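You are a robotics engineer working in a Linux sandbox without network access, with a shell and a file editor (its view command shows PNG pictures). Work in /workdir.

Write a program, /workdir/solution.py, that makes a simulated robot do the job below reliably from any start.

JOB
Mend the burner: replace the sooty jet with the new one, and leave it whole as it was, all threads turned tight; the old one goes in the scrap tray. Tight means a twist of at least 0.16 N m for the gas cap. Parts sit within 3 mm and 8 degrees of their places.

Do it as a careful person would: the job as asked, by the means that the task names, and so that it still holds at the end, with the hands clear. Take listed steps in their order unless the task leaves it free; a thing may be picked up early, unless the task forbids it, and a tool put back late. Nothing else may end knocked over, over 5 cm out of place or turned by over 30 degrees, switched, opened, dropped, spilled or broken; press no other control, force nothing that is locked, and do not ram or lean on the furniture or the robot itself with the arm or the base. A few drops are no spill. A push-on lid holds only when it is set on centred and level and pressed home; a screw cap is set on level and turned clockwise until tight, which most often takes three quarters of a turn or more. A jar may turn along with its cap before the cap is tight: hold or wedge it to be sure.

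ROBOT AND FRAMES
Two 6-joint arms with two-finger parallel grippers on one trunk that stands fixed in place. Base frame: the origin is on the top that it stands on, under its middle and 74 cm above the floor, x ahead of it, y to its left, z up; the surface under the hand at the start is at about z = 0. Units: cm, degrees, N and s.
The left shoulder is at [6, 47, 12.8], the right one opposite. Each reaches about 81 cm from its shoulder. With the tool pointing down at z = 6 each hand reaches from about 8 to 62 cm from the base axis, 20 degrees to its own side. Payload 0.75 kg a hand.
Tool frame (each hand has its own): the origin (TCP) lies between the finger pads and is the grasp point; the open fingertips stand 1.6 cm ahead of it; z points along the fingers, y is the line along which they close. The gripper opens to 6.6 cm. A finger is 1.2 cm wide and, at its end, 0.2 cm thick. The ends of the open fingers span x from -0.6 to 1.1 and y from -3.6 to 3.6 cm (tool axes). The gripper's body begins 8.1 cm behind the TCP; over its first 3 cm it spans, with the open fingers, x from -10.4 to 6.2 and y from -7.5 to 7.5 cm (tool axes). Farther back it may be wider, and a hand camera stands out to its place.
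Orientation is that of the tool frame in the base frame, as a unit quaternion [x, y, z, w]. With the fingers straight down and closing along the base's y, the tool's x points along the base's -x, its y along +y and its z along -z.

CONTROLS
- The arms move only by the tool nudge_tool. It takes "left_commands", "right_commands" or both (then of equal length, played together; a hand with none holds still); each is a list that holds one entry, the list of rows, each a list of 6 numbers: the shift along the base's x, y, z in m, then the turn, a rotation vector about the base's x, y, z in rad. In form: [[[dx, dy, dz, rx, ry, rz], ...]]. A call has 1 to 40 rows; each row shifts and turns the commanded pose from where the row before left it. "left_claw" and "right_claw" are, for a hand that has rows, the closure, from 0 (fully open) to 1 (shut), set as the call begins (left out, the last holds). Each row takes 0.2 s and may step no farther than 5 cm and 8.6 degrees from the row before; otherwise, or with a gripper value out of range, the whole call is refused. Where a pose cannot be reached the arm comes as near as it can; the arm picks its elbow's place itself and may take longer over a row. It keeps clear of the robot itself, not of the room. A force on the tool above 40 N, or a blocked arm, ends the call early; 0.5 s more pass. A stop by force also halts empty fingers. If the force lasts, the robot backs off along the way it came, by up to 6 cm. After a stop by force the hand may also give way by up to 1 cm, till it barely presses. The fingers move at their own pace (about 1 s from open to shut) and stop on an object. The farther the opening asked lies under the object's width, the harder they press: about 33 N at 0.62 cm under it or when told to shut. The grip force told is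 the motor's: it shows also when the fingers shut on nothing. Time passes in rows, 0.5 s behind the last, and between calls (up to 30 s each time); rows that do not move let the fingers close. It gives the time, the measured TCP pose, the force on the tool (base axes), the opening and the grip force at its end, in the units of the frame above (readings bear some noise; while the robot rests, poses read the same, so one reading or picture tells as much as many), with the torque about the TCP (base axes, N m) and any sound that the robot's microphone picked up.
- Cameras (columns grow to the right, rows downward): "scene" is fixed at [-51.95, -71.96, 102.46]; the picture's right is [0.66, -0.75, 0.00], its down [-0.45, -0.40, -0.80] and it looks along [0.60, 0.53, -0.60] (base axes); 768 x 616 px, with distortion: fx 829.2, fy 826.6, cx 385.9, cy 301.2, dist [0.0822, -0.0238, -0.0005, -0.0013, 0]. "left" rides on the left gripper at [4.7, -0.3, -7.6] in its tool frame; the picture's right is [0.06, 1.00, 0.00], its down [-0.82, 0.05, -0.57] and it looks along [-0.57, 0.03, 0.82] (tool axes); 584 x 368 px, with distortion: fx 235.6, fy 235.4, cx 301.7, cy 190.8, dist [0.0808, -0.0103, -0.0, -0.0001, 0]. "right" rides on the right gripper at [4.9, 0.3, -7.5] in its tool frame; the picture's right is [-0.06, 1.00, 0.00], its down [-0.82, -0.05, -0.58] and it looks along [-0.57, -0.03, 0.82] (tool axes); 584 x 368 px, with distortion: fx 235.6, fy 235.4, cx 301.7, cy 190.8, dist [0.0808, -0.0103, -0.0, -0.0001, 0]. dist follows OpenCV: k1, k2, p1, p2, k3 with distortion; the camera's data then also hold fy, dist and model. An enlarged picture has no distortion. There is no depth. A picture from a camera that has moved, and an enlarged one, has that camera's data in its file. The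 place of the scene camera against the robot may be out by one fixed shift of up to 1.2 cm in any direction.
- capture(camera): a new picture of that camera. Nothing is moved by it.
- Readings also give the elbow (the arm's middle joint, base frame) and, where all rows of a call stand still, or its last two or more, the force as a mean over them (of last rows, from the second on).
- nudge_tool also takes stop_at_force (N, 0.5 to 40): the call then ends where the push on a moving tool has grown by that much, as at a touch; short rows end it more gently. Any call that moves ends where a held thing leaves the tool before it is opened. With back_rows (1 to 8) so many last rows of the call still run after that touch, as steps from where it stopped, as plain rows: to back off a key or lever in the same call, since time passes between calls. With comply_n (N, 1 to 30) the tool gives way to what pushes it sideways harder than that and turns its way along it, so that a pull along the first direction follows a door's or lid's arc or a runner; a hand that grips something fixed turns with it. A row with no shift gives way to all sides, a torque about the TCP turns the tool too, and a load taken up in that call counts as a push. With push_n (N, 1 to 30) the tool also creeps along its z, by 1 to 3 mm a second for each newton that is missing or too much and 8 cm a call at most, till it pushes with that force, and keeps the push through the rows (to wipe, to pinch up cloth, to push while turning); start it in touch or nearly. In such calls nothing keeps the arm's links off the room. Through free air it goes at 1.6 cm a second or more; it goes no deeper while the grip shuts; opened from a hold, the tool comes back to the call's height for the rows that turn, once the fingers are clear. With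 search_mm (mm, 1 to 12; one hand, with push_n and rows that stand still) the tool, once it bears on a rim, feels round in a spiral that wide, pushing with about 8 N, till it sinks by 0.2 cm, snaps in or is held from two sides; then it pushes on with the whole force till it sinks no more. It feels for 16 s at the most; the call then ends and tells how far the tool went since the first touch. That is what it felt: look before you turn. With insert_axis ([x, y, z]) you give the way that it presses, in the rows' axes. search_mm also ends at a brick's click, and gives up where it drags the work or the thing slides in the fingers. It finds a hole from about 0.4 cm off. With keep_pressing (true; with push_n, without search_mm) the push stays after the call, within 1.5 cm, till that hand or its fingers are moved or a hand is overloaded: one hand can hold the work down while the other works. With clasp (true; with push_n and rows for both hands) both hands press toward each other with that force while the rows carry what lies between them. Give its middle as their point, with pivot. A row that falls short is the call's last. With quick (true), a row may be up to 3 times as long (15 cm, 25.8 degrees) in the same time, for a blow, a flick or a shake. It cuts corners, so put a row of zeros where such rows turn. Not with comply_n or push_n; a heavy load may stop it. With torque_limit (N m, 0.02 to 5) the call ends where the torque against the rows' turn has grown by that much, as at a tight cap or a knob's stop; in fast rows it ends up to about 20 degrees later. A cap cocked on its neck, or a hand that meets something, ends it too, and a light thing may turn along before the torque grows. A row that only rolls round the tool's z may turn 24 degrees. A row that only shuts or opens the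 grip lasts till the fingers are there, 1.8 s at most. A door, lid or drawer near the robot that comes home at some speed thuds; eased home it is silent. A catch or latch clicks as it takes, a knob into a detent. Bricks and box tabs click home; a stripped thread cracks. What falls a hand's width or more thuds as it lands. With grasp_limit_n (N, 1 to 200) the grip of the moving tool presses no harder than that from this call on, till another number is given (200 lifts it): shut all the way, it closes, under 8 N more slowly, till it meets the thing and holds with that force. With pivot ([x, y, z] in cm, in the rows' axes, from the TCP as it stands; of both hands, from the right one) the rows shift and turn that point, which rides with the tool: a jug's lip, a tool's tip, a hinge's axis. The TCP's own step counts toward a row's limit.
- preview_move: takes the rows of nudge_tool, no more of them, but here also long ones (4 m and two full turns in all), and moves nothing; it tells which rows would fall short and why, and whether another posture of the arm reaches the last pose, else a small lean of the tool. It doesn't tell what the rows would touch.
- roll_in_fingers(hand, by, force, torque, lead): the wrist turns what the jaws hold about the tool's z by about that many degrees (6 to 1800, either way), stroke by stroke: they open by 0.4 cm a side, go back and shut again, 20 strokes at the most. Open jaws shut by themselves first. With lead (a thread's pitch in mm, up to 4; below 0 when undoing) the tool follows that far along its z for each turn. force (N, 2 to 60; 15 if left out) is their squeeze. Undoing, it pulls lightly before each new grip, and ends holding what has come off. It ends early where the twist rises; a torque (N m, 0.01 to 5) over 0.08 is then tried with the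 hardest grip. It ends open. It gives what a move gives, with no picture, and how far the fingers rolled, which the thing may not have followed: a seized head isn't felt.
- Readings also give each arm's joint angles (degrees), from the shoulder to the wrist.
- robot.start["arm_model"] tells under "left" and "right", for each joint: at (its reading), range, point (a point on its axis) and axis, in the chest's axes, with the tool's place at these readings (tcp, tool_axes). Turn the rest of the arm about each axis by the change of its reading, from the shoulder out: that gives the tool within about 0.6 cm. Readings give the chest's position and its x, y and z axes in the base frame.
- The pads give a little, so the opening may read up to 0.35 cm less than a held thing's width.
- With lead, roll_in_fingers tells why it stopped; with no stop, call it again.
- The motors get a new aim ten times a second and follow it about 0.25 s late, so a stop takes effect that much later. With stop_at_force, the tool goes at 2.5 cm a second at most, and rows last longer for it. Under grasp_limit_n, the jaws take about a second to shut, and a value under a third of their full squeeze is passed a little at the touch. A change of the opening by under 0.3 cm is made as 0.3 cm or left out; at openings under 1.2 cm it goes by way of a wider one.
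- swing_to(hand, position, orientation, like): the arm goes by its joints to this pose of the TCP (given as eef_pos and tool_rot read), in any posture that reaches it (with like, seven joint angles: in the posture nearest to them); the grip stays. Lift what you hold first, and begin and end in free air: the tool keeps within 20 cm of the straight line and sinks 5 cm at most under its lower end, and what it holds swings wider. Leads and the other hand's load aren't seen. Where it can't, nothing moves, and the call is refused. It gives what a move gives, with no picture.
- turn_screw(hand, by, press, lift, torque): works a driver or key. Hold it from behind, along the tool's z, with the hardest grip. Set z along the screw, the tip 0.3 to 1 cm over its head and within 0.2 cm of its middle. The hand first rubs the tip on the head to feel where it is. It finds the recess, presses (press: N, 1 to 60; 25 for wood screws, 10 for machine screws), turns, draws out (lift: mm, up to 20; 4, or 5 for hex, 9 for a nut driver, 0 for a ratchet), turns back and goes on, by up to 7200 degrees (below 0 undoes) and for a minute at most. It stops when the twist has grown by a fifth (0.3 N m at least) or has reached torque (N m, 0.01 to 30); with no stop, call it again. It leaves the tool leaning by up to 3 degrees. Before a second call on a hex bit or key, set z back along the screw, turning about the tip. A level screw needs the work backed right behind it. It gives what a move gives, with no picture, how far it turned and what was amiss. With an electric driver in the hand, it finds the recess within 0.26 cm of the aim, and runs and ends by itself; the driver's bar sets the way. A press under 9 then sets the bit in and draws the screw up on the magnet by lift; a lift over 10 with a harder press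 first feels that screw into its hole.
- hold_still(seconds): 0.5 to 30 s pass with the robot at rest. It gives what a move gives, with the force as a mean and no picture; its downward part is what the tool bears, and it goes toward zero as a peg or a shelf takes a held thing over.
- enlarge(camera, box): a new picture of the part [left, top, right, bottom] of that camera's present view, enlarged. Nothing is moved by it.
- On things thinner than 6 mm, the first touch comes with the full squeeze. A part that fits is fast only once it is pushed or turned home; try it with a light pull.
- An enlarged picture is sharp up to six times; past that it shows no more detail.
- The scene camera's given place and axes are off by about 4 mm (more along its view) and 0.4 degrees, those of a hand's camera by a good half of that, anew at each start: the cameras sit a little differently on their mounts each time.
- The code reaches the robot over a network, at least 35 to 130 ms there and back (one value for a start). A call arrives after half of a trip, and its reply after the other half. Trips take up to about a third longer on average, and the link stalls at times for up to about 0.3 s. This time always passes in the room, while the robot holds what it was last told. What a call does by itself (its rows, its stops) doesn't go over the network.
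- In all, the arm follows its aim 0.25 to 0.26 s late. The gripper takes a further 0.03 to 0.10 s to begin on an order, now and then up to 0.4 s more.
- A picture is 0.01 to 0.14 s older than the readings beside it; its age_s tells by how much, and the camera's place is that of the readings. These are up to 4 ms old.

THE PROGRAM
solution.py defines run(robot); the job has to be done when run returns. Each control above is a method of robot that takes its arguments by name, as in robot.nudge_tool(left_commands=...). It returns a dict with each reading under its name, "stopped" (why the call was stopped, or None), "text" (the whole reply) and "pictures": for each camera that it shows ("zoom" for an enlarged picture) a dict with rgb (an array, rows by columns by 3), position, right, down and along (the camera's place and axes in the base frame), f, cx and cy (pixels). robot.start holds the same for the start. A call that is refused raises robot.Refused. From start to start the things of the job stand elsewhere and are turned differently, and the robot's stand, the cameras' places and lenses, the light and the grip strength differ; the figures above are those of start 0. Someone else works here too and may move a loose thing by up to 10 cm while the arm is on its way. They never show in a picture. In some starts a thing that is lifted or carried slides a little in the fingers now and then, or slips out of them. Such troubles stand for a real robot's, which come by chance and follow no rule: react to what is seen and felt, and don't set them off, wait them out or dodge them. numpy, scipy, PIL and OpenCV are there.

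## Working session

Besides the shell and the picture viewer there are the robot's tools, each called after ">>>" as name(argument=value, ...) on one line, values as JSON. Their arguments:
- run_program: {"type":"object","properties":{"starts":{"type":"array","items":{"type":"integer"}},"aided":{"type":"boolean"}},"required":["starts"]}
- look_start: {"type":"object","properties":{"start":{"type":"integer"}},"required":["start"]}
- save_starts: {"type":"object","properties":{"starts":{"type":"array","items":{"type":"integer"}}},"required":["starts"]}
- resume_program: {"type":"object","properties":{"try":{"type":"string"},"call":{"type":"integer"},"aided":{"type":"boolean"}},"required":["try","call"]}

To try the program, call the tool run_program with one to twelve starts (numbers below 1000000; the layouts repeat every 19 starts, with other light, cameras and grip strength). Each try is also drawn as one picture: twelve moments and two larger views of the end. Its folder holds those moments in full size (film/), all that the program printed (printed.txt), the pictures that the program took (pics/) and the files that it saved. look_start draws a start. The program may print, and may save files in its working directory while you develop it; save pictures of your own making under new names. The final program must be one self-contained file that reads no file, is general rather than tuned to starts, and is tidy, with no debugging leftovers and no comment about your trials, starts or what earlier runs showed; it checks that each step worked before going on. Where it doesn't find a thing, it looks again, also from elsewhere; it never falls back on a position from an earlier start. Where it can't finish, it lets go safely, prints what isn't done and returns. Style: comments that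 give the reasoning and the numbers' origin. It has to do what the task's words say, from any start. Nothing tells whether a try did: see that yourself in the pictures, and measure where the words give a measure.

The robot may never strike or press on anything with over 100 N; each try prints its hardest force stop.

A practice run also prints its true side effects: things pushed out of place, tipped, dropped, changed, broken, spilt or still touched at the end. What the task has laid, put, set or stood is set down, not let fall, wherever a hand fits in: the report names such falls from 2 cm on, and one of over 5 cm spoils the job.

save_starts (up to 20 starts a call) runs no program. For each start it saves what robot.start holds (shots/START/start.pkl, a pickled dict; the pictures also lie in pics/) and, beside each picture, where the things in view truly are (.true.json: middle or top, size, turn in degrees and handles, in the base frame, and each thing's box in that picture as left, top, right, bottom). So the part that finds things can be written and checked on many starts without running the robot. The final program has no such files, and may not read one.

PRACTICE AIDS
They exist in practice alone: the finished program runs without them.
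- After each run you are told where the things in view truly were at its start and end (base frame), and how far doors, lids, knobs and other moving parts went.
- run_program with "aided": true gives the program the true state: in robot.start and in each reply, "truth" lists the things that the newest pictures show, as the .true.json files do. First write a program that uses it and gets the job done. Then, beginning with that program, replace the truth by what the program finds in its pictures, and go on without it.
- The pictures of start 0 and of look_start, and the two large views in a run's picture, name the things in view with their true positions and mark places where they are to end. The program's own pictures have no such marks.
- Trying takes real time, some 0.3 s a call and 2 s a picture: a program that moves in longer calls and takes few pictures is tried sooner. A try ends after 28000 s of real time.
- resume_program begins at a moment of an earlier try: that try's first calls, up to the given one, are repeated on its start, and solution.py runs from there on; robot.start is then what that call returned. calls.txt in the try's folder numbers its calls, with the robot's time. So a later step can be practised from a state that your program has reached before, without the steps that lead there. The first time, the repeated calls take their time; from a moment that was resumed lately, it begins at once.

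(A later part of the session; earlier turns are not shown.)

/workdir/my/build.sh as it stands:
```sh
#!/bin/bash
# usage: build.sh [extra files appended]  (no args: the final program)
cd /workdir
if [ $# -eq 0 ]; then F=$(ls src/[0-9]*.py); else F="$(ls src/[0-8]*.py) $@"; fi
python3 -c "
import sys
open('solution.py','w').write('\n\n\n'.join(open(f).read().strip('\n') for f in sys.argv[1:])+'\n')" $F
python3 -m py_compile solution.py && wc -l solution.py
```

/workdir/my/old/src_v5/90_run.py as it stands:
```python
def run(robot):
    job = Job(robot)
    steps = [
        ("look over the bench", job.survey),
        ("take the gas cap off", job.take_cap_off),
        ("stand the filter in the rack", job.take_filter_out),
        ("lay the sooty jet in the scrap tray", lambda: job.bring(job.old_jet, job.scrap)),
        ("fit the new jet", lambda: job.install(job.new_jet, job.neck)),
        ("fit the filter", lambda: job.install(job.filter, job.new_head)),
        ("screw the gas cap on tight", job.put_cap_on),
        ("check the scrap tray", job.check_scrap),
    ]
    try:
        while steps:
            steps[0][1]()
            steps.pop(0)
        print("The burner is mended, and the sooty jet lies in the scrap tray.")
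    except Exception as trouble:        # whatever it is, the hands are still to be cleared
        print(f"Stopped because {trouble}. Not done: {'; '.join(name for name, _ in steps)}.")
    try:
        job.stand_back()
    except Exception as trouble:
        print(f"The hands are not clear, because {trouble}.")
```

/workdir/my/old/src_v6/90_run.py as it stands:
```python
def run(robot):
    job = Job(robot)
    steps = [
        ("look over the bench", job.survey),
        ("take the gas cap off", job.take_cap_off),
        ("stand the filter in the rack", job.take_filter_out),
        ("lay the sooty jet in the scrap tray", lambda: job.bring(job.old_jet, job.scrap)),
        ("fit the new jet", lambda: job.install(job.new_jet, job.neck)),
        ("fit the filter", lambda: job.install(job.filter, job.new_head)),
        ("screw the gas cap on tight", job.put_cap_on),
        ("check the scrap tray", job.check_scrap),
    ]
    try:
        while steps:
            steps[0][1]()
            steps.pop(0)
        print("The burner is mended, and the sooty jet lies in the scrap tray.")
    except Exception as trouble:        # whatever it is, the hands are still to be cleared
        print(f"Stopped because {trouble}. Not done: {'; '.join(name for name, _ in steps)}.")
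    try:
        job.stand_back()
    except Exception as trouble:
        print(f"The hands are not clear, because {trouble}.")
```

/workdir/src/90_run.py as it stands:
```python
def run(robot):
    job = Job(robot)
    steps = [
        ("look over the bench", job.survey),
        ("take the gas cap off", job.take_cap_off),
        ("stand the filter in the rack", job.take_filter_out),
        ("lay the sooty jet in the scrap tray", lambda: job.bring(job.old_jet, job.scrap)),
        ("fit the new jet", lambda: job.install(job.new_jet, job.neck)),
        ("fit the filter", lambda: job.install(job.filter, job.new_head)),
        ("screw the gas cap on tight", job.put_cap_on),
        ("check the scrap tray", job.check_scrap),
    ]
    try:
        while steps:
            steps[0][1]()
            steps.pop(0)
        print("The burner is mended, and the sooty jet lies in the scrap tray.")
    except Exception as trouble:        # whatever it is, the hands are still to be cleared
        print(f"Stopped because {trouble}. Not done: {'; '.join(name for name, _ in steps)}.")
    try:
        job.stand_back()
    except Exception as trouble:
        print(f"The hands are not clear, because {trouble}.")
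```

View /workdir/my/extra_views.png

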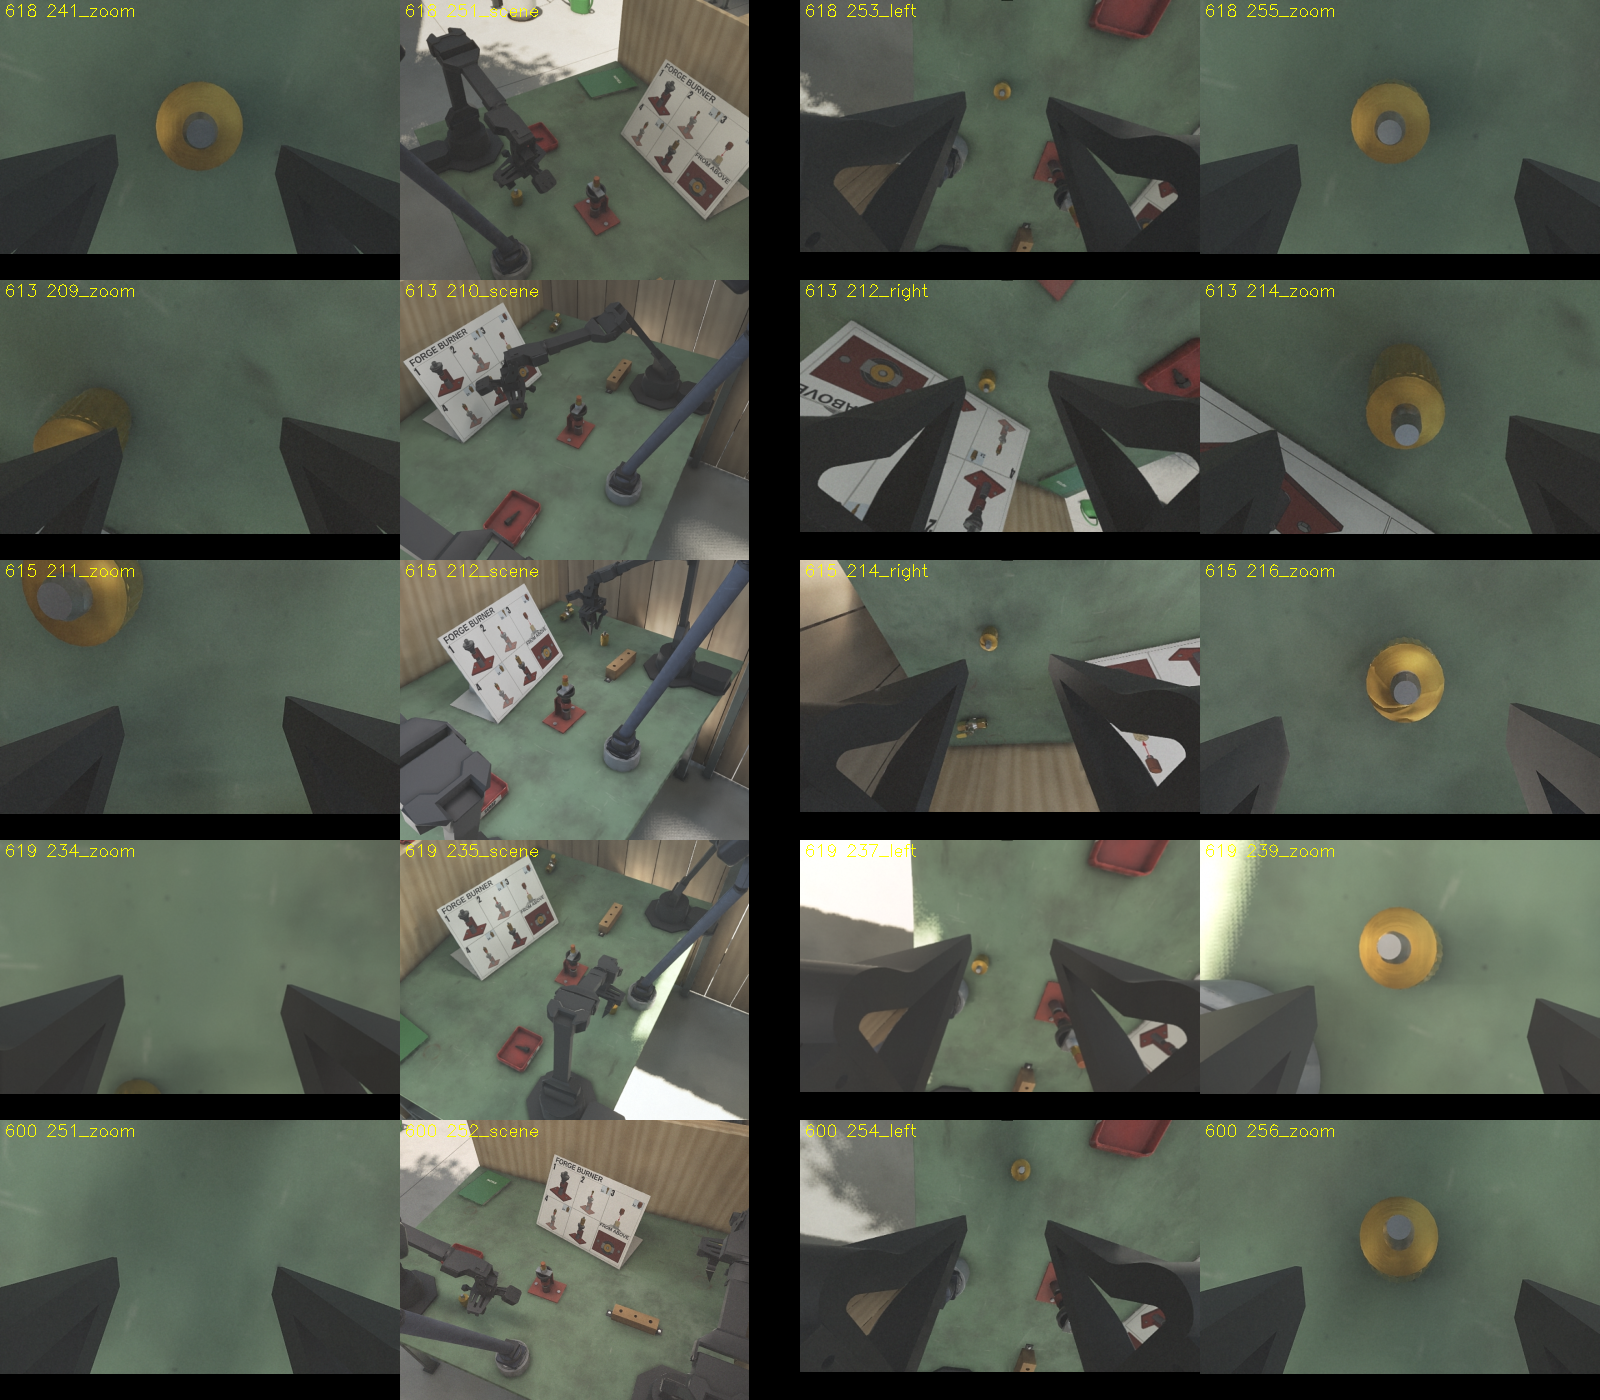

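```bash
cd /workdir; for r in 045_start607 046_start614 046_start616; do echo $r; n=$(awk '$4=="hold_still"{print $1; exit}' runs/$r/calls.txt); sed -n "$((n-8)),$((n+18))p" runs/$r/calls.txt | awk '{printf "%s:%s:%s ",$1,$2,substr($4,1,1)}'; echo; ls runs/$r/pics | grep png | sed 's/.png//' | tr '\n' ' '; echo; done
```

```text
045_start607
113:244.4:n 114:245.6:n 115:245.8:e 116:246.2:e 117:249.1:n 118:250.4:n 119:252.7:n 120:254.9:n 121:256.3:h 122:258.6:n 123:260.5:n 124:260.6:e 125:261.1:e 126:265.0:n 127:266.4:n 128:266.6:e 129:267.0:e 130:269.9:n 131:271.4:n 132:273.6:n 133:276.3:n 134:281.0:n 135:281.2:e 136:281.7:e 137:286.1:n 138:286.3:e 139:286.8:e 
000_left 000_right 000_scene 003_scene 004_scene 006_left 007_zoom 010_left 011_zoom 013_zoom 015_zoom 018_zoom 021_zoom 023_zoom 026_left 030_zoom 032_zoom 035_zoom 038_zoom 040_zoom 043_right 044_scene 046_right 047_zoom 048_scene 050_right 052_zoom 053_scene 057_left 058_zoom 062_zoom 098_zoom 099_zoom 108_zoom 113_zoom 118_zoom 119_zoom 120_zoom 127_zoom 128_zoom 134_zoom 135_zoom 140_zoom 141_zoom 150_zoom 151_zoom 154_zoom 155_zoom 162_zoom 163_zoom 165_zoom 166_zoom 172_zoom 176_zoom 187_zoom 188_zoom 198_zoom 199_zoom 201_zoom 202_zoom 205_zoom 206_zoom 214_zoom 215_zoom 216_zoom 222_zoom 229_zoom 230_zoom 231_zoom 233_zoom 234_zoom 235_zoom 240_zoom 249_zoom 250_zoom 257_zoom 263_zoom 264_zoom 266_zoom 267_zoom 270_zoom 299_zoom 300_zoom 303_zoom 355_scene 357_left 358_zoom 359_zoom 
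046_start614
198:362.2:n 199:363.6:n 200:363.8:e 201:364.2:e 202:367.1:n 203:368.5:n 204:370.9:n 205:373.4:n 206:374.9:h 207:376.9:n 208:378.8:n 209:378.9:e 210:379.3:e 211:383.4:n 212:385.0:n 213:385.2:e 214:385.6:e 215:388.8:n 216:392.4:n 217:396.0:n 218:397.5:n 219:399.9:n 220:402.5:n 221:408.9:n 222:409.0:e 223:409.3:e 224:411.8:n 
000_left 000_right 000_scene 003_scene 004_scene 006_left 007_zoom 010_left 011_zoom 013_zoom 016_zoom 018_zoom 021_zoom 024_zoom 026_left 030_zoom 032_zoom 035_zoom 038_zoom 041_zoom 043_zoom 046_right 047_scene 049_right 050_zoom 051_zoom 054_right 055_zoom 056_zoom 059_right 060_zoom 063_right 064_zoom 066_right 067_zoom 070_right 071_zoom 073_right 074_zoom 077_right 081_left 083_left 084_zoom 087_left 089_left 090_scene 093_right 094_zoom 095_zoom 098_right 099_zoom 100_zoom 104_right 106_right 108_right 110_right 112_right 115_right 116_zoom 119_left 121_left 124_left 126_left 127_scene 130_right 131_zoom 132_zoom 135_right 136_zoom 137_zoom 138_scene 140_right 142_right 144_right 147_zoom 148_scene 151_left 152_zoom 156_zoom 185_zoom 186_zoom 196_zoom 201_zoom 206_zoom 207_zoom 208_zoom 216_zoom 217_zoom 227_zoom 228_zoom 233_zoom 234_zoom 243_zoom 244_zoom 247_zoom 248_zoom 257_zoom 258_zoom 263_zoom 268_zoom 275_zoom 276_zoom 281_zoom 284_zoom 285_zoom 287_zoom 288_zoom 291_zoom 292_zoom 299_zoom 300_zoom 301_zoom 305_zoom 312_zoom 313_zoom 314_zoom 316_zoom 317_zoom 318_zoom 322_zoom 331_zoom 332_zoom 340_zoom 343_zoom 344_zoom 346_zoom 347_zoom 350_zoom 376_zoom 377_zoom 381_zoom 420_scene 422_left 423_zoom 424_zoom 
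046_start616
130:258.2:n 131:259.4:n 132:259.5:e 133:259.9:e 134:262.8:n 135:264.3:n 136:266.7:n 137:268.8:n 138:270.1:h 139:272.2:n 140:274.9:n 141:275.0:e 142:275.2:e 143:278.6:n 144:280.0:n 145:280.1:e 146:280.6:e 147:283.5:n 148:287.2:n 149:288.6:n 150:291.0:n 151:293.6:n 152:298.1:n 153:298.2:e 154:298.6:e 155:301.1:n 156:302.5:n 
000_left 000_right 000_scene 003_scene 004_scene 006_left 007_zoom 010_left 011_zoom 014_left 015_zoom 017_zoom 020_zoom 022_zoom 025_zoom 027_zoom 030_left 034_zoom 036_zoom 039_zoom 042_zoom 045_zoom 047_right 048_scene 050_right 051_zoom 052_zoom 055_right 056_zoom 057_zoom 060_right 062_right 063_zoom 066_right 067_zoom 068_scene 070_right 072_zoom 073_scene 076_left 077_zoom 082_zoom 114_zoom 115_zoom 124_zoom 130_zoom 135_zoom 136_zoom 137_zoom 144_zoom 145_zoom 154_zoom 155_zoom 160_zoom 161_zoom 170_zoom 171_zoom 174_zoom 175_zoom 183_zoom 184_zoom 190_zoom 194_zoom 204_zoom 205_zoom 211_zoom 212_zoom 214_zoom 215_zoom 218_zoom 219_zoom 226_zoom 227_zoom 228_zoom 232_zoom 239_zoom 240_zoom 241_zoom 243_zoom 244_zoom 245_zoom 250_zoom 257_zoom 258_zoom 265_zoom 266_zoom 268_zoom 269_zoom 272_zoom 298_zoom 299_zoom 302_zoom 350_scene 352_left 353_zoom 354_zoom 
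```

```bash
cd /workdir; python3 - <<'E'
import glob,os,cv2,numpy as np
rows=[]
for r,names in [('045_start607',['140_zoom','141_zoom','151_zoom','155_zoom']),('046_start614',['233_zoom','234_zoom','244_zoom','248_zoom']),('046_start616',['160_zoom','161_zoom','171_zoom','175_zoom'])]:
    ims=[]
    for n in names:
        im=cv2.imread(f"runs/{r}/pics/{n}.png"); h,w=im.shape[:2]
        s=min(450/w,300/h); im=cv2.resize(im,(int(w*s),int(h*s)),interpolation=cv2.INTER_AREA)
        im=np.clip(im.astype(float)*1.5,0,255).astype(np.uint8)
        c=np.zeros((300,450,3),np.uint8); c[:im.shape[0],:im.shape[1]]=im
        cv2.putText(c,r[-3:]+' '+n,(4,16),0,0.55,(0,255,255),1); ims.append(c)
    rows.append(np.hstack(ims))
cv2.imwrite('my/extra_views2.png',np.vstack(rows))
E
cat my/dbg.py; cat my/e7.py; cat my/sum.py
```

```text
# ---- development only ----
import pickle, time, traceback, os
np.set_printoptions(precision=2,suppress=True,linewidth=200)
LOG=open('log.txt','w'); NOW=[0.]; NFIT=[0]; NCALL=[0]; BENCH=[None]
def say(*a):
    print(f'{NOW[0]:6.1f} #{NCALL[0]}',*a,file=LOG,flush=True)
def overlay(p,scene,text=''):
    im=(255*(p.rgb[:,:,::-1]/255.)**.75).astype(np.uint8).copy()
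    pieces,T=scene[0]; o=Outline(p,pieces,T,scene[1:])
    if len(o.points):
        px,n=o.place(T); m,_,w=o.match(T,3)
        for a,b,c in zip(px,m,w):
            ok=c>.3 and np.linalg.norm(a-b)<1.5
            cv2.circle(im,tuple((a*16).astype(int)),14,(0,255,255) if ok else (255,0,255),-1,cv2.LINE_AA,4)
    cv2.putText(im,text,(5,16),0,.55,(255,255,255),1)
    return im
def nameof(q): return next((n for n in ('BURNER','CAP','FILTER','OLD_JET','NEW_JET','RACK','TRAY','LEAFLET') if len(globals()[n])==len(q) and all(a.middle is b.middle for a,b in zip(q,globals()[n]))),None)
_best_fit=best_fit
def best_fit(picture,pieces,pivot,guesses,others,reach,*a,**k):
    pictures=[picture]; t=time.process_time(); f=_best_fit(picture,pieces,pivot,guesses,others,reach,*a,**k); NFIT[0]+=1
    name=nameof(pieces) or ('fingers' if len(pieces)==4 else 'whole')
    G=guesses[0][0]; d=apply(f.pose,pivot)-apply(G,pivot)
    say(f'  fit{NFIT[0]} {name} sup {f.support:.2f} at',apply(f.pose,pivot),'moved',d,'rot',np.degrees(rotvec(f.pose@inv(G))).round(1),'z',f.pose[:3,2],f'{time.process_time()-t:.1f}s')
    for i,p in enumerate(pictures): cv2.imwrite(f'fit{NFIT[0]:03d}{"abc"[i]}_{name}.jpg',overlay(p,[(pieces,f.pose)]+list(others),f'{NFIT[0]} {name} {f.support:.2f}'),[1,88])
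    pickle.dump(dict(pics=[{k:v for k,v in p.__dict__.items() if k not in('smooth','tint','rgb')}|dict(jpg=cv2.imencode('.png',p.rgb)[1]) for p in pictures],name=name,pivot=pivot,guesses=guesses,others=[(nameof(q) or float(q[0].corners[0,1]*2+.02),T) for q,T in others],held=bool(BENCH[0] and any(a.load and nameof(a.load.pieces)==name for a in BENCH[0].arms)),reach=reach,a=a,k=k,pose=f.pose,support=f.support),open(f'fit{NFIT[0]:03d}.pkl','wb')) if KEEP else None
    return f
KEEP=True
class Spy:
    def __init__(s,robot): s._r=robot; s.start=robot.start; s.Refused=robot.Refused; s.truth={}
    def __getattr__(s,n):
        f=getattr(s._r,n)
        def g(**k):
            r=f(**k); NOW[0]=r.get('time_s',NOW[0]); NCALL[0]+=1; s.last=r
            for t in r.get('truth',[]) or []:
                if 'centre' in t:
                    o=s.truth.get(t['name']); s.truth[t['name']]=t
                    if not o or any(o.get(k)!=t.get(k) for k in('centre','yaw','tilt')): say('    truth',t['name'],t['centre'],t.get('yaw'),t.get('tilt'))
            if n not in('capture','enlarge'):
                h='left' if 'left_commands' in k else 'right' if 'right_commands' in k else (BENCH[0].active.side if BENCH[0] and BENCH[0].active else 'right')
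                o={a:round(b,2) if isinstance(b,float) else b for a,b in k.items() if 'commands' not in a and b!=200}; snd=[l for l in r['text'].split('\n') if 'sound' in l or 'heard' in l or 'felt' in l]; snd+=[l for l in r['text'].split('\n') if 'first touch' in l]
                say('   ',n[:5],h[0],len(k.get(h+'_commands',[[]])[0]),o or '','F',np.array(r[h+'_contact_force']).round(0),'Tz',round(-Rotation.from_quat(r[h+'_tool_rot']).as_matrix()[:,2]@r[h+'_ft_torque'],2),'op',r[h+'_opening'],'STOP '+r['stopped'] if r['stopped'] else '',*snd)
            return r
        return g
def trace(cls,*names):
    for n in names:
        def w(f,n):
            def g(self,*a,**k):
                say('>',n,*[getattr(x,'name',None) or getattr(x,'side','') for x in a if hasattr(x,'name') or hasattr(x,'side')])
                if isinstance(self,Bench): BENCH[0]=self
                return f(self,*a,**k)
            return g
        setattr(cls,n,w(getattr(cls,n),n))
_home=Arm.home_in
def home_in(self,T,back,tol,point=np.zeros(3),tries=5,**o):
    play=self.play; out=[]
    def p(*a,**k):
        r=play(*a,**k); out.append(apply(self.tool,point)-apply(T,point)); return r
    self.play=p
    try: return _home(self,T,back,tol,point,tries,**o)
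    finally: del self.play; say('  home_in',tol,*out,'rot',difference(self.tool,T)[3:].round(1))
Arm.home_in=home_in
trace(Bench,'seek','learn','park'); trace(Handler,'pick','put','insert','find_again'); trace(Job,'turn_cap','over_cap')
_glide=Arm.glide
def glide(self,T,*a,**k):
    r=_glide(self,T,*a,**k); say('  glide miss',difference(self.tool,T)); return r
Arm.glide=glide
_travel=Arm.travel
def travel(self,q,scene):
    _travel(self,q,scene); say('  travel miss',difference(self.tool,self.chain.forward(q)))
Arm.travel=travel
_cg=Planner.choose_grasp
def cg(self,part,place,*a):
    arm,T,op,to=r=_cg(self,part,place,*a); h=inv(T)@part.pose
    say(f'  grasp {arm.side} slant {999 if endwise(h) else np.degrees(np.arctan2(-h[0,2],-h[2,2])):.0f} spread {op-part.span(h):.2f} lean {angle(T[:3,2],-Z):.0f} side {np.degrees(np.arcsin(T[2,1])):.0f}',arm.chain.solve(T).round(),'' if to is place else 'STAGE'); return r
Planner.choose_grasp=cg
def snap(job,tag):
    L=lambda a:None if a is None else np.asarray(a).tolist()
    pl={id(v):k for k,v in job.__dict__.items() if isinstance(v,Place)}
    st=dict(call=NCALL[0],active=job.active and job.active.side,things={t.name:(L(t.pose),pl.get(id(getattr(t,'place',None)))) for t in job.things},
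      arms=[{k:L(getattr(a,k)) for k in('errors','mount','told_mount','q','aim','meant','doubt','way','hold','opening')}|dict(load=a.load and a.load.name) for a in job.arms])
    open(f'snap_{tag}.txt','w').write(repr(st)); say('SNAP',tag)
def restore(robot,st,start):
    keep=robot.start; robot.start=start; job=Job(robot); job.sure=.15; BENCH[0]=job; NCALL[0]=st['call']
    for t in job.things:
        T,p=st['things'][t.name]; t.pose=None if T is None else np.array(T); t.place=p and getattr(job,p)
    for a,d in zip(job.arms,st['arms']):
        for k,v in d.items(): setattr(a,k,np.array(v) if isinstance(v,list) else v)
        a.load=next((t for t in job.things if t.name==d['load']),None); a.chain.set_errors(a.errors)
        if a.side==st['active']: job.active=a
    return job



def _snapper(n):
    f=getattr(Job,n)
    def g(self,*a,**k):
        tag=n+''.join('_'+x.name.replace(' ','') for x in a if hasattr(x,'name'))
        BENCH[0]=self; say('>>',tag)
        try: r=f(self,*a,**k)
        except Failed as e: say('FAILED',tag,repr(e)); raise
        snap(self,tag); return r
    setattr(Job,n,g)
for _n in ('survey','take_cap_off','take_filter_out','install','put_cap_on','check_scrap','bring'): _snapper(_n)
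trace(Job,'inspect','tighten','stand_back')
_run=run
def run(robot):
    L=lambda v:{k:L(x) for k,x in v.items() if k not in('rgb','truth','text')} if isinstance(v,dict) else np.asarray(v).tolist()
    open('snap_start.txt','w').write(repr(L(robot.start)))
    try: _run(Spy(robot))
    except Exception: print(traceback.format_exc()[-500:]); say(traceback.format_exc())
import sys,re
for run in sys.argv[1:]:
    print('=====',run); L=open(run+'/log.txt').read().split('\n'); after=False; tight=False; tw=[]; caps=[]
    for l in L:
        m=re.search(r'fit\d+ (\w+) sup ([\d.]+)',l); show=False
        if 'SNAP survey' in l: after=True; print(l)
        if m and float(m[2])<.78 and (after or m[1] in('whole','fingers')): show=True; l=l[:l.find(' rot ')]
        if re.search(r'STOP|DROP|FAILED|find_again|STAGE|sound|heard|Trace|Error|hold_',l): show=True; l=re.sub(r'stopped in row|; the commanded pose is now the measured one|\(\w+ hand\)|\'insert_axis.*?\]','',l)
        if after and '> seek' in l: show=True
        if '  grasp ' in l and (float(re.search(r'spread ([\d.]+)',l)[1])<1.7): show=True
        if '> tighten' in l: tight=True; tw=[]
        if tight and re.search(r'nudge . 2  F',l): tw.append(re.search(r'Tz (\S+)',l)[1])
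        if tight and 'glide miss' in l: tight=False; print('   tighten Tz',*tw)
        if 'truth gas cap' in l: caps.append(l.split(']')[1].split()[0]+'@'+l.split(']')[0].split()[-1])
        if 'SNAP install_gascap' in l: caps[:]=caps[-1:]
        if 'SNAP put_cap_on' in l: print('   cap yaw',*caps)
        if show: print(l[:190])
```

View /workdir/my/extra_views2.png

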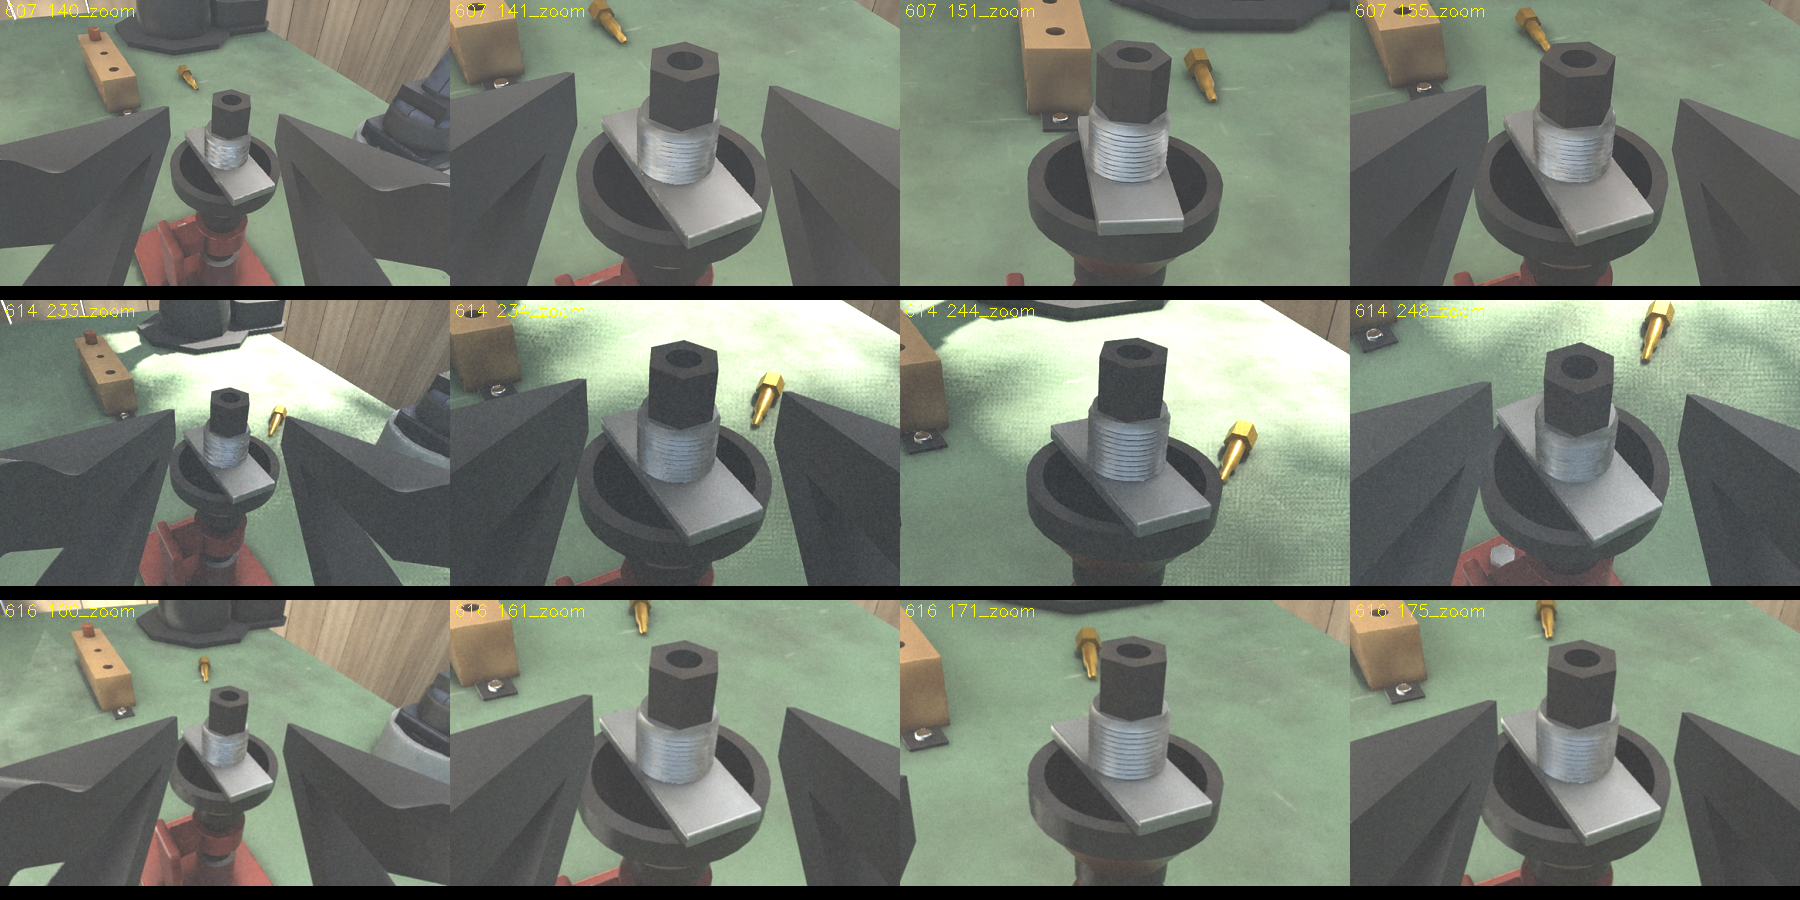

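```bash
cd /workdir; my/build.sh my/dbg.py src/90_run.py my/e7.py
```

```text
1897 solution.py
```

>>> run_program(starts=[607,614,616], aided=true)

```text
start 607: the program ran to its end; ended at 607 s after 280 calls; force stops 0; side effects: none; picture: runs/047_start607/film.png
truly, at the start (base frame, cm): new jet middle [11.6, -27.2, 0.6], turned -87.0 degrees; gas cap middle [22.0, 2.0, 15.8], turned -90.0 degrees; scrap tray top [22.0, 38.0, 0.4], turned -90.0 degrees; leaflet middle [50.0, -0.2, 13.3], turned -76.0 degrees; scrap tray middle [22.0, 38.0, 1.4], turned -90.0 degrees; ball valve lever middle [63.2, -52.0, 4.8], turned to 0.0 degrees (shut 90.0, open 0.0)
truly, at the end (base frame, cm): gas cap middle [22.0, 2.0, 15.8], turned -2.0 degrees; sooty jet middle [21.6, 38.1, 1.0], turned -11.0 degrees; scrap tray top [22.0, 38.0, 0.4], turned -90.0 degrees; scrap tray middle [22.0, 38.0, 1.4], turned -90.0 degrees; ball valve lever middle [63.2, -52.0, 4.8], turned to 0.0 degrees (shut 90.0, open 0.0)
truly, parts that move: ball valve lever turns from 90 (shut) to 0 (open) degrees: 0 at the start, 0 to 0 on the way, 0 at the end
The burner is mended, and the sooty jet lies in the scrap tray.

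start 614: the program ran to its end; ended at 724 s after 391 calls; force stops 0; side effects: none; picture: runs/047_start614/film.png
truly, at the start (base frame, cm): new jet middle [10.7, -13.2, 0.6], turned -139.0 degrees; gas cap middle [27.0, 2.0, 15.8], turned -90.0 degrees; scrap tray top [27.0, 38.0, 0.4], turned -90.0 degrees; scrap tray middle [27.0, 38.0, 1.4], turned -90.0 degrees; leaflet middle [58.7, -0.1, 13.3], turned -70.0 degrees
truly, at the end (base frame, cm): gas cap middle [27.0, 2.0, 15.8], turned 76.0 degrees; sooty jet middle [27.0, 38.3, 1.0], turned -101.0 degrees; scrap tray top [27.0, 38.0, 0.4], turned -90.0 degrees; scrap tray middle [27.0, 38.0, 1.4], turned -90.0 degrees
truly, parts that move: ball valve lever turns from 90 (shut) to 0 (open) degrees: 0 at the start, 0 to 0 on the way, 0 at the end
The burner is mended, and the sooty jet lies in the scrap tray.

start 616: the program ran to its end; ended at 563 s after 292 calls; force stops 0; side effects: none; picture: runs/047_start616/film.png
truly, at the start (base frame, cm): new jet middle [13.1, -28.0, 0.6], turned -112.0 degrees; gas cap middle [27.0, 2.0, 15.8], turned -90.0 degrees; scrap tray top [27.0, 38.0, 0.4], turned -90.0 degrees; scrap tray middle [27.0, 38.0, 1.4], turned -90.0 degrees
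truly, at the end (base frame, cm): gas cap middle [27.0, 2.0, 15.8], turned 50.0 degrees; sooty jet middle [27.0, 38.4, 1.0], turned -100.0 degrees; scrap tray top [27.0, 38.0, 0.4], turned -90.0 degrees; scrap tray middle [27.0, 38.0, 1.4], turned -90.0 degrees
truly, parts that move: ball valve lever turns from 90 (shut) to 0 (open) degrees: 0 at the start, 0 to 0 on the way, 0 at the end
The burner is mended, and the sooty jet lies in the scrap tray.
```

```bash
cd /workdir; my/build.sh; md5sum solution.py my/old/final_v2.py; ls runs | tail -4; for s in 607 614 616; do echo "=== $s"; awk '/>> bring_sootyjet/{f=1} /SNAP bring_sootyjet/{f=0} f' runs/047_start$s/log.txt | cut -c1-210 | head -42; done
```

```text
1786 solution.py
85b6dfa3ca954584dff901bbfcdc3387  solution.py
85b6dfa3ca954584dff901bbfcdc3387  my/old/final_v2.py
046_start623
047_start607
047_start614
047_start616
=== 607
 235.6 #112 >> bring_sootyjet
 235.6 #112 > pick sooty jet
 235.6 #112   grasp left slant -70 spread 1.80 lean 70 side 0 [-47.  16. 110. -84.  66. -58.] 
 235.6 #112 > park right
 240.9 #113     nudge r 10  F [ 4.  1. -5.] Tz -0.04 op 3.4 
 240.9 #113   travel miss [ 0.07 -0.12  0.28  0.03  0.06  0.12]
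 245.9 #114     nudge l 22  F [ 3. -0.  6.] Tz 0.01 op 5.04 
 245.9 #114   travel miss [ 0.05 -0.26 -0.06  0.14  0.15  0.05]
 247.2 #115     nudge l 2 {'left_claw': 0.48} F [-2.  4.  3.] Tz 0.06 op 3.44 
 247.2 #116   fit29 BURNER sup 0.92 at [22.51  2.16 13.77] moved [ 0.    0.07 -0.11] rot [-0.1 -0.1 -0.1] z [-0.  0.  1.] 0.3s
 247.2 #117   fit30 OLD_JET sup 0.99 at [22.52  2.14 12.82] moved [0.01 0.06 0.04] rot [-0.   0.  -0.3] z [0. 0. 1.] 0.3s
 250.8 #118     nudge l 10  F [-6. 10.  2.] Tz -0.02 op 3.44 
 250.8 #118   home_in 0.12 [ 0.03 -0.06  0.02] rot [-0.1 -0.   0. ]
 252.2 #119     truth sooty jet [22.0, 2.0, 12.8] -88.0 3
 252.2 #119     nudge l 2 {'left_claw': 1.0} F [-6.  9.  2.] Tz 0.05 op 1.51 
 254.7 #120     truth sooty jet [22.0, 2.0, 13.5] -89.0 1
 254.7 #120     nudge l 9  F [ 2. -6. -9.] Tz -0.09 op 1.49 
 254.7 #120   glide miss [ 0.02 -0.03 -0.24  0.32 -0.08  0.19]
 257.3 #121     truth sooty jet [21.9, 2.1, 19.3] -89.0 2
 257.3 #121     nudge l 10  F [-1. -2. -8.] Tz 0.03 op 1.49 
 257.3 #121   glide miss [-0.02  0.07 -0.22  0.35  0.16  0.17]
 257.3 #121 > put left
 261.4 #122     truth sooty jet [22.0, 38.5, 4.1] -15.0 80
 261.4 #122     nudge l 17  F [-0. -1.  7.] Tz 0.05 op 1.49 
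 261.4 #122   travel miss [ 0.02  0.23  0.21  0.12 -0.04 -0.06]
 261.4 #123   fit31 TRAY sup 0.99 at [22.39 37.86  1.43] moved [ 0.11 -0.29 -0.3 ] rot [-0.1 -0.  -0.1] z [-0.  0.  1.] 0.2s
 261.4 #124   fit32 OLD_JET sup 1.00 at [22.4  38.42  4.  ] moved [-0.04  0.05 -0.04] rot [-1.3 -1.   1. ] z [ 0.01 -0.99  0.17] 0.2s
 264.9 #125     truth sooty jet [22.0, 37.9, 2.1] -14.0 81
 264.9 #125     nudge l 9  F [-0. -1.  7.] Tz 0.06 op 1.49 
 264.9 #125   home_in 0.3 [-0.08 -0.03 -0.01] rot [-0.1  0.   0.1]
 266.4 #126     truth sooty jet [22.0, 37.9, 1.4] -14.0 81
 266.4 #126     nudge l 4  F [ 1. -2.  8.] Tz 0.03 op 1.49 
 266.4 #126   glide miss [-0.    0.01  0.06  0.09  0.06 -0.1 ]
 268.1 #127     truth sooty jet [21.6, 38.1, 1.0] -11.0 81
 268.1 #127     nudge l 2 {'left_claw': 0.48} F [0. 0. 0.] Tz -0.02 op 3.4 
 270.1 #128     nudge l 7  F [  2.  -1. -11.] Tz -0.01 op 3.4 
 270.1 #128   glide miss [-0.04  0.06  0.1   0.33 -0.05  0.1 ]
 270.1 #129   fit33 OLD_JET sup 0.99 at [21.98 37.9   0.96] moved [-0.41  0.02 -0.05] rot [-0.5  0.1 -5.7] z [-0.1  -0.98  0.16] 0.3s
=== 614
 378.7 #209 >> bring_sootyjet
 378.7 #209 > pick sooty jet
 378.7 #209   grasp left slant -80 spread 1.80 lean 80 side 0 [-43.  26. 103. -85.  75. -51.] 
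 378.7 #209 > park right
 383.8 #210     nudge r 10  F [ 1.  1. -8.] Tz -0.06 op 3.41 
 383.8 #210   travel miss [ 0.16  0.08  0.09  0.15 -0.22 -0.31]
 388.2 #211     nudge l 19  F [ 2. -0.  5.] Tz 0.01 op 5.06 
 388.2 #211   travel miss [ 0.12 -0.13 -0.09  0.23 -0.03  0.16]
 389.4 #212     nudge l 2 {'left_claw': 0.48} F [-2.  3.  4.] Tz 0.0 op 3.36 
 389.4 #213   fit74 BURNER sup 0.92 at [27.72  1.64 13.96] moved [0.11 0.05 0.08] rot [-0.  -0.1  0. ] z [-0.  0.  1.] 0.3s
 389.4 #214   fit75 OLD_JET sup 1.00 at [27.63  1.66 12.82] moved [0.01 0.06 0.04] rot [ 0.   0.  -0.2] z [ 0. -0.  1.] 0.3s
 393.0 #215     nudge l 10  F [-8.  9.  3.] Tz -0.01 op 3.36 
 396.6 #216     nudge l 15  F [-9.  8.  4.] Tz -0.01 op 3.36 
 396.6 #216   home_in 0.12 [-0.11  0.07  0.1 ] [ 0.02  0.06 -0.05] rot [-0.1 -0.3  0.2]
 398.0 #217     nudge l 2 {'left_claw': 1.0} F [-8.  9.  3.] Tz 0.06 op 1.5 
 400.5 #218     truth sooty jet [27.0, 2.0, 13.4] -90.0 0
 400.5 #218     nudge l 9  F [ -1.   0. -10.] Tz 0.02 op 1.5 
 400.5 #218   glide miss [-0.   -0.02 -0.4   0.27  0.09 -0.  ]
 403.1 #219     truth sooty jet [27.0, 1.9, 19.3] -90.0 0
 403.1 #219     nudge l 10  F [  0.  -0. -10.] Tz 0.0 op 1.5 
 403.1 #219   glide miss [-0.05 -0.09 -0.21  0.05  0.12 -0.16]
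 403.1 #219 > put left
 407.6 #220     truth sooty jet [27.2, 38.1, 4.1] -105.0 81
 407.6 #220     nudge l 19  F [0. 0. 8.] Tz 0.03 op 1.5 
 407.6 #220   travel miss [ 0.07  0.06  0.02  0.03 -0.09  0.02]
 407.6 #221   fit76 TRAY sup 0.89 at [27.95 37.52  1.56] moved [ 0.01 -0.02 -0.21] rot [-0.   0.1  0.3] z [0. 0. 1.] 0.2s
 407.6 #222   fit77 OLD_JET sup 0.98 at [28.23 37.68  4.15] moved [0.13 0.01 0.  ] rot [-0.9  0.4  0.3] z [-0.99  0.01  0.15] 0.2s
 410.7 #223     truth sooty jet [26.8, 37.8, 2.2] -105.0 81
 410.7 #223     nudge l 8  F [2. 1. 7.] Tz 0.02 op 1.5 
 410.7 #223   home_in 0.3 [-0.13 -0.13  0.08] rot [ 0.   0.1 -0. ]
 412.3 #224     truth sooty jet [26.9, 37.8, 1.4] -105.0 81
 412.3 #224     nudge l 5  F [-0. -1.  7.] Tz 0.06 op 1.5 
 412.3 #224   glide miss [-0.03 -0.11  0.    0.14 -0.07 -0.12]
 413.7 #225     truth sooty jet [27.0, 38.3, 1.0] -101.0 81
 413.7 #225     nudge l 2 {'left_claw': 0.48} F [-1. -0.  7.] Tz 0.04 op 3.4 
 415.7 #226     nudge l 7  F [  3.  -0. -10.] Tz 0.04 op 3.4 
 415.7 #226   glide miss [-0.01 -0.08  0.06  0.    0.39 -0.24]
 415.7 #227   fit78 OLD_JET sup 0.99 at [27.96 37.84  1.05] moved [ 0.04  0.43 -0.03] rot [ 0.4  0.4 -5.6] z [-0.98  0.1   0.16] 0.3s
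=== 616
 246.8 #130 >> bring_sootyjet
 246.8 #130 > pick sooty jet
 246.8 #130   grasp left slant -80 spread 1.80 lean 80 side 0 [-41.  26. 103. -88.  76. -54.] 
 246.8 #130 > park right
 251.4 #131     nudge r 10  F [ 1.  2. -8.] Tz -0.02 op 3.42 
 251.4 #131   travel miss [-0.17 -0.06  0.02  0.21 -0.   -0.09]
 255.7 #132     nudge l 18  F [ 2. -1.  6.] Tz -0.08 op 5.01 
 255.7 #132   travel miss [ 0.02  0.03  0.19 -0.05 -0.03  0.19]
 256.9 #133     nudge l 2 {'left_claw': 0.48} F [-5.  4.  4.] Tz -0.02 op 3.42 
 256.9 #134   fit43 BURNER sup 0.92 at [27.5   1.88 13.81] moved [ 0.05  0.04 -0.07] rot [-0.  -0.1  0. ] z [-0.  0.  1.] 0.2s
 256.9 #135   fit44 OLD_JET sup 0.99 at [27.49  1.9  12.8 ] moved [0.03 0.06 0.02] rot [-0.  -0.  -0.2] z [-0.  0.  1.] 0.3s
 260.4 #136     nudge l 10  F [-9. 10.  3.] Tz -0.01 op 3.42 
 260.4 #136   home_in 0.12 [ 0.02  0.02 -0.03] rot [ 0.1 -0.   0. ]
 261.8 #137     nudge l 2 {'left_claw': 1.0} F [-10.  10.   2.] Tz 0.06 op 1.51 
 264.2 #138     truth sooty jet [27.0, 2.0, 13.2] -90.0 1
 264.2 #138     nudge l 9  F [ 0.  2. -9.] Tz 0.02 op 1.51 
 264.2 #138   glide miss [ 0.03 -0.07 -0.46  0.42  0.28 -0.07]
 266.8 #139     truth sooty jet [27.0, 1.9, 19.3] -90.0 0
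 266.8 #139     nudge l 10  F [ 0. -0. -8.] Tz -0.01 op 1.51 
 266.8 #139   glide miss [ 0.03 -0.08 -0.14  0.13  0.19 -0.09]
 266.8 #139 > put left
 271.3 #140     truth sooty jet [27.0, 38.1, 4.1] -104.0 81
 271.3 #140     nudge l 19  F [-1. -1.  6.] Tz 0.07 op 1.51 
 271.3 #140   travel miss [-0.04 -0.06  0.03 -0.1  -0.17  0.12]
 271.3 #141   fit45 TRAY sup 0.86 at [27.59 37.77  1.5 ] moved [-0.05 -0.09 -0.27] rot [-0.   0.1  0.1] z [0. 0. 1.] 0.2s
 271.3 #142   fit46 OLD_JET sup 0.99 at [27.68 37.89  4.02] moved [-0.    0.02 -0.  ] rot [-0.6  0.3  0.4] z [-0.99 -0.01  0.15] 0.2s
 274.2 #143     truth sooty jet [27.0, 38.0, 2.2] -104.0 81
 274.2 #143     nudge l 8  F [ 0. -1.  8.] Tz -0.06 op 1.51 
 274.2 #143   home_in 0.3 [ 0.02 -0.03  0.08] rot [-0.  -0.1 -0.1]
 275.6 #144     truth sooty jet [27.0, 38.0, 1.3] -104.0 81
 275.6 #144     nudge l 4  F [ 1. -0.  7.] Tz 0.01 op 1.51 
 275.6 #144   glide miss [ 0.05 -0.03 -0.06  0.01 -0.01  0.06]
 277.3 #145     truth sooty jet [27.0, 38.4, 1.0] -100.0 81
 277.3 #145     nudge l 2 {'left_claw': 0.48} F [-2.  1.  0.] Tz -0.03 op 3.39 
 279.3 #146     nudge l 7  F [  3.   1. -11.] Tz -0.08 op 3.39 
 279.3 #146   glide miss [-0.02  0.05 -0.05  0.14  0.27  0.04]
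 279.3 #147   fit47 OLD_JET sup 0.98 at [27.64 38.16  0.99] moved [0.01 0.41 0.04] rot [ 0.1  0.4 -5.6] z [-0.98  0.1   0.16] 0.3s
```

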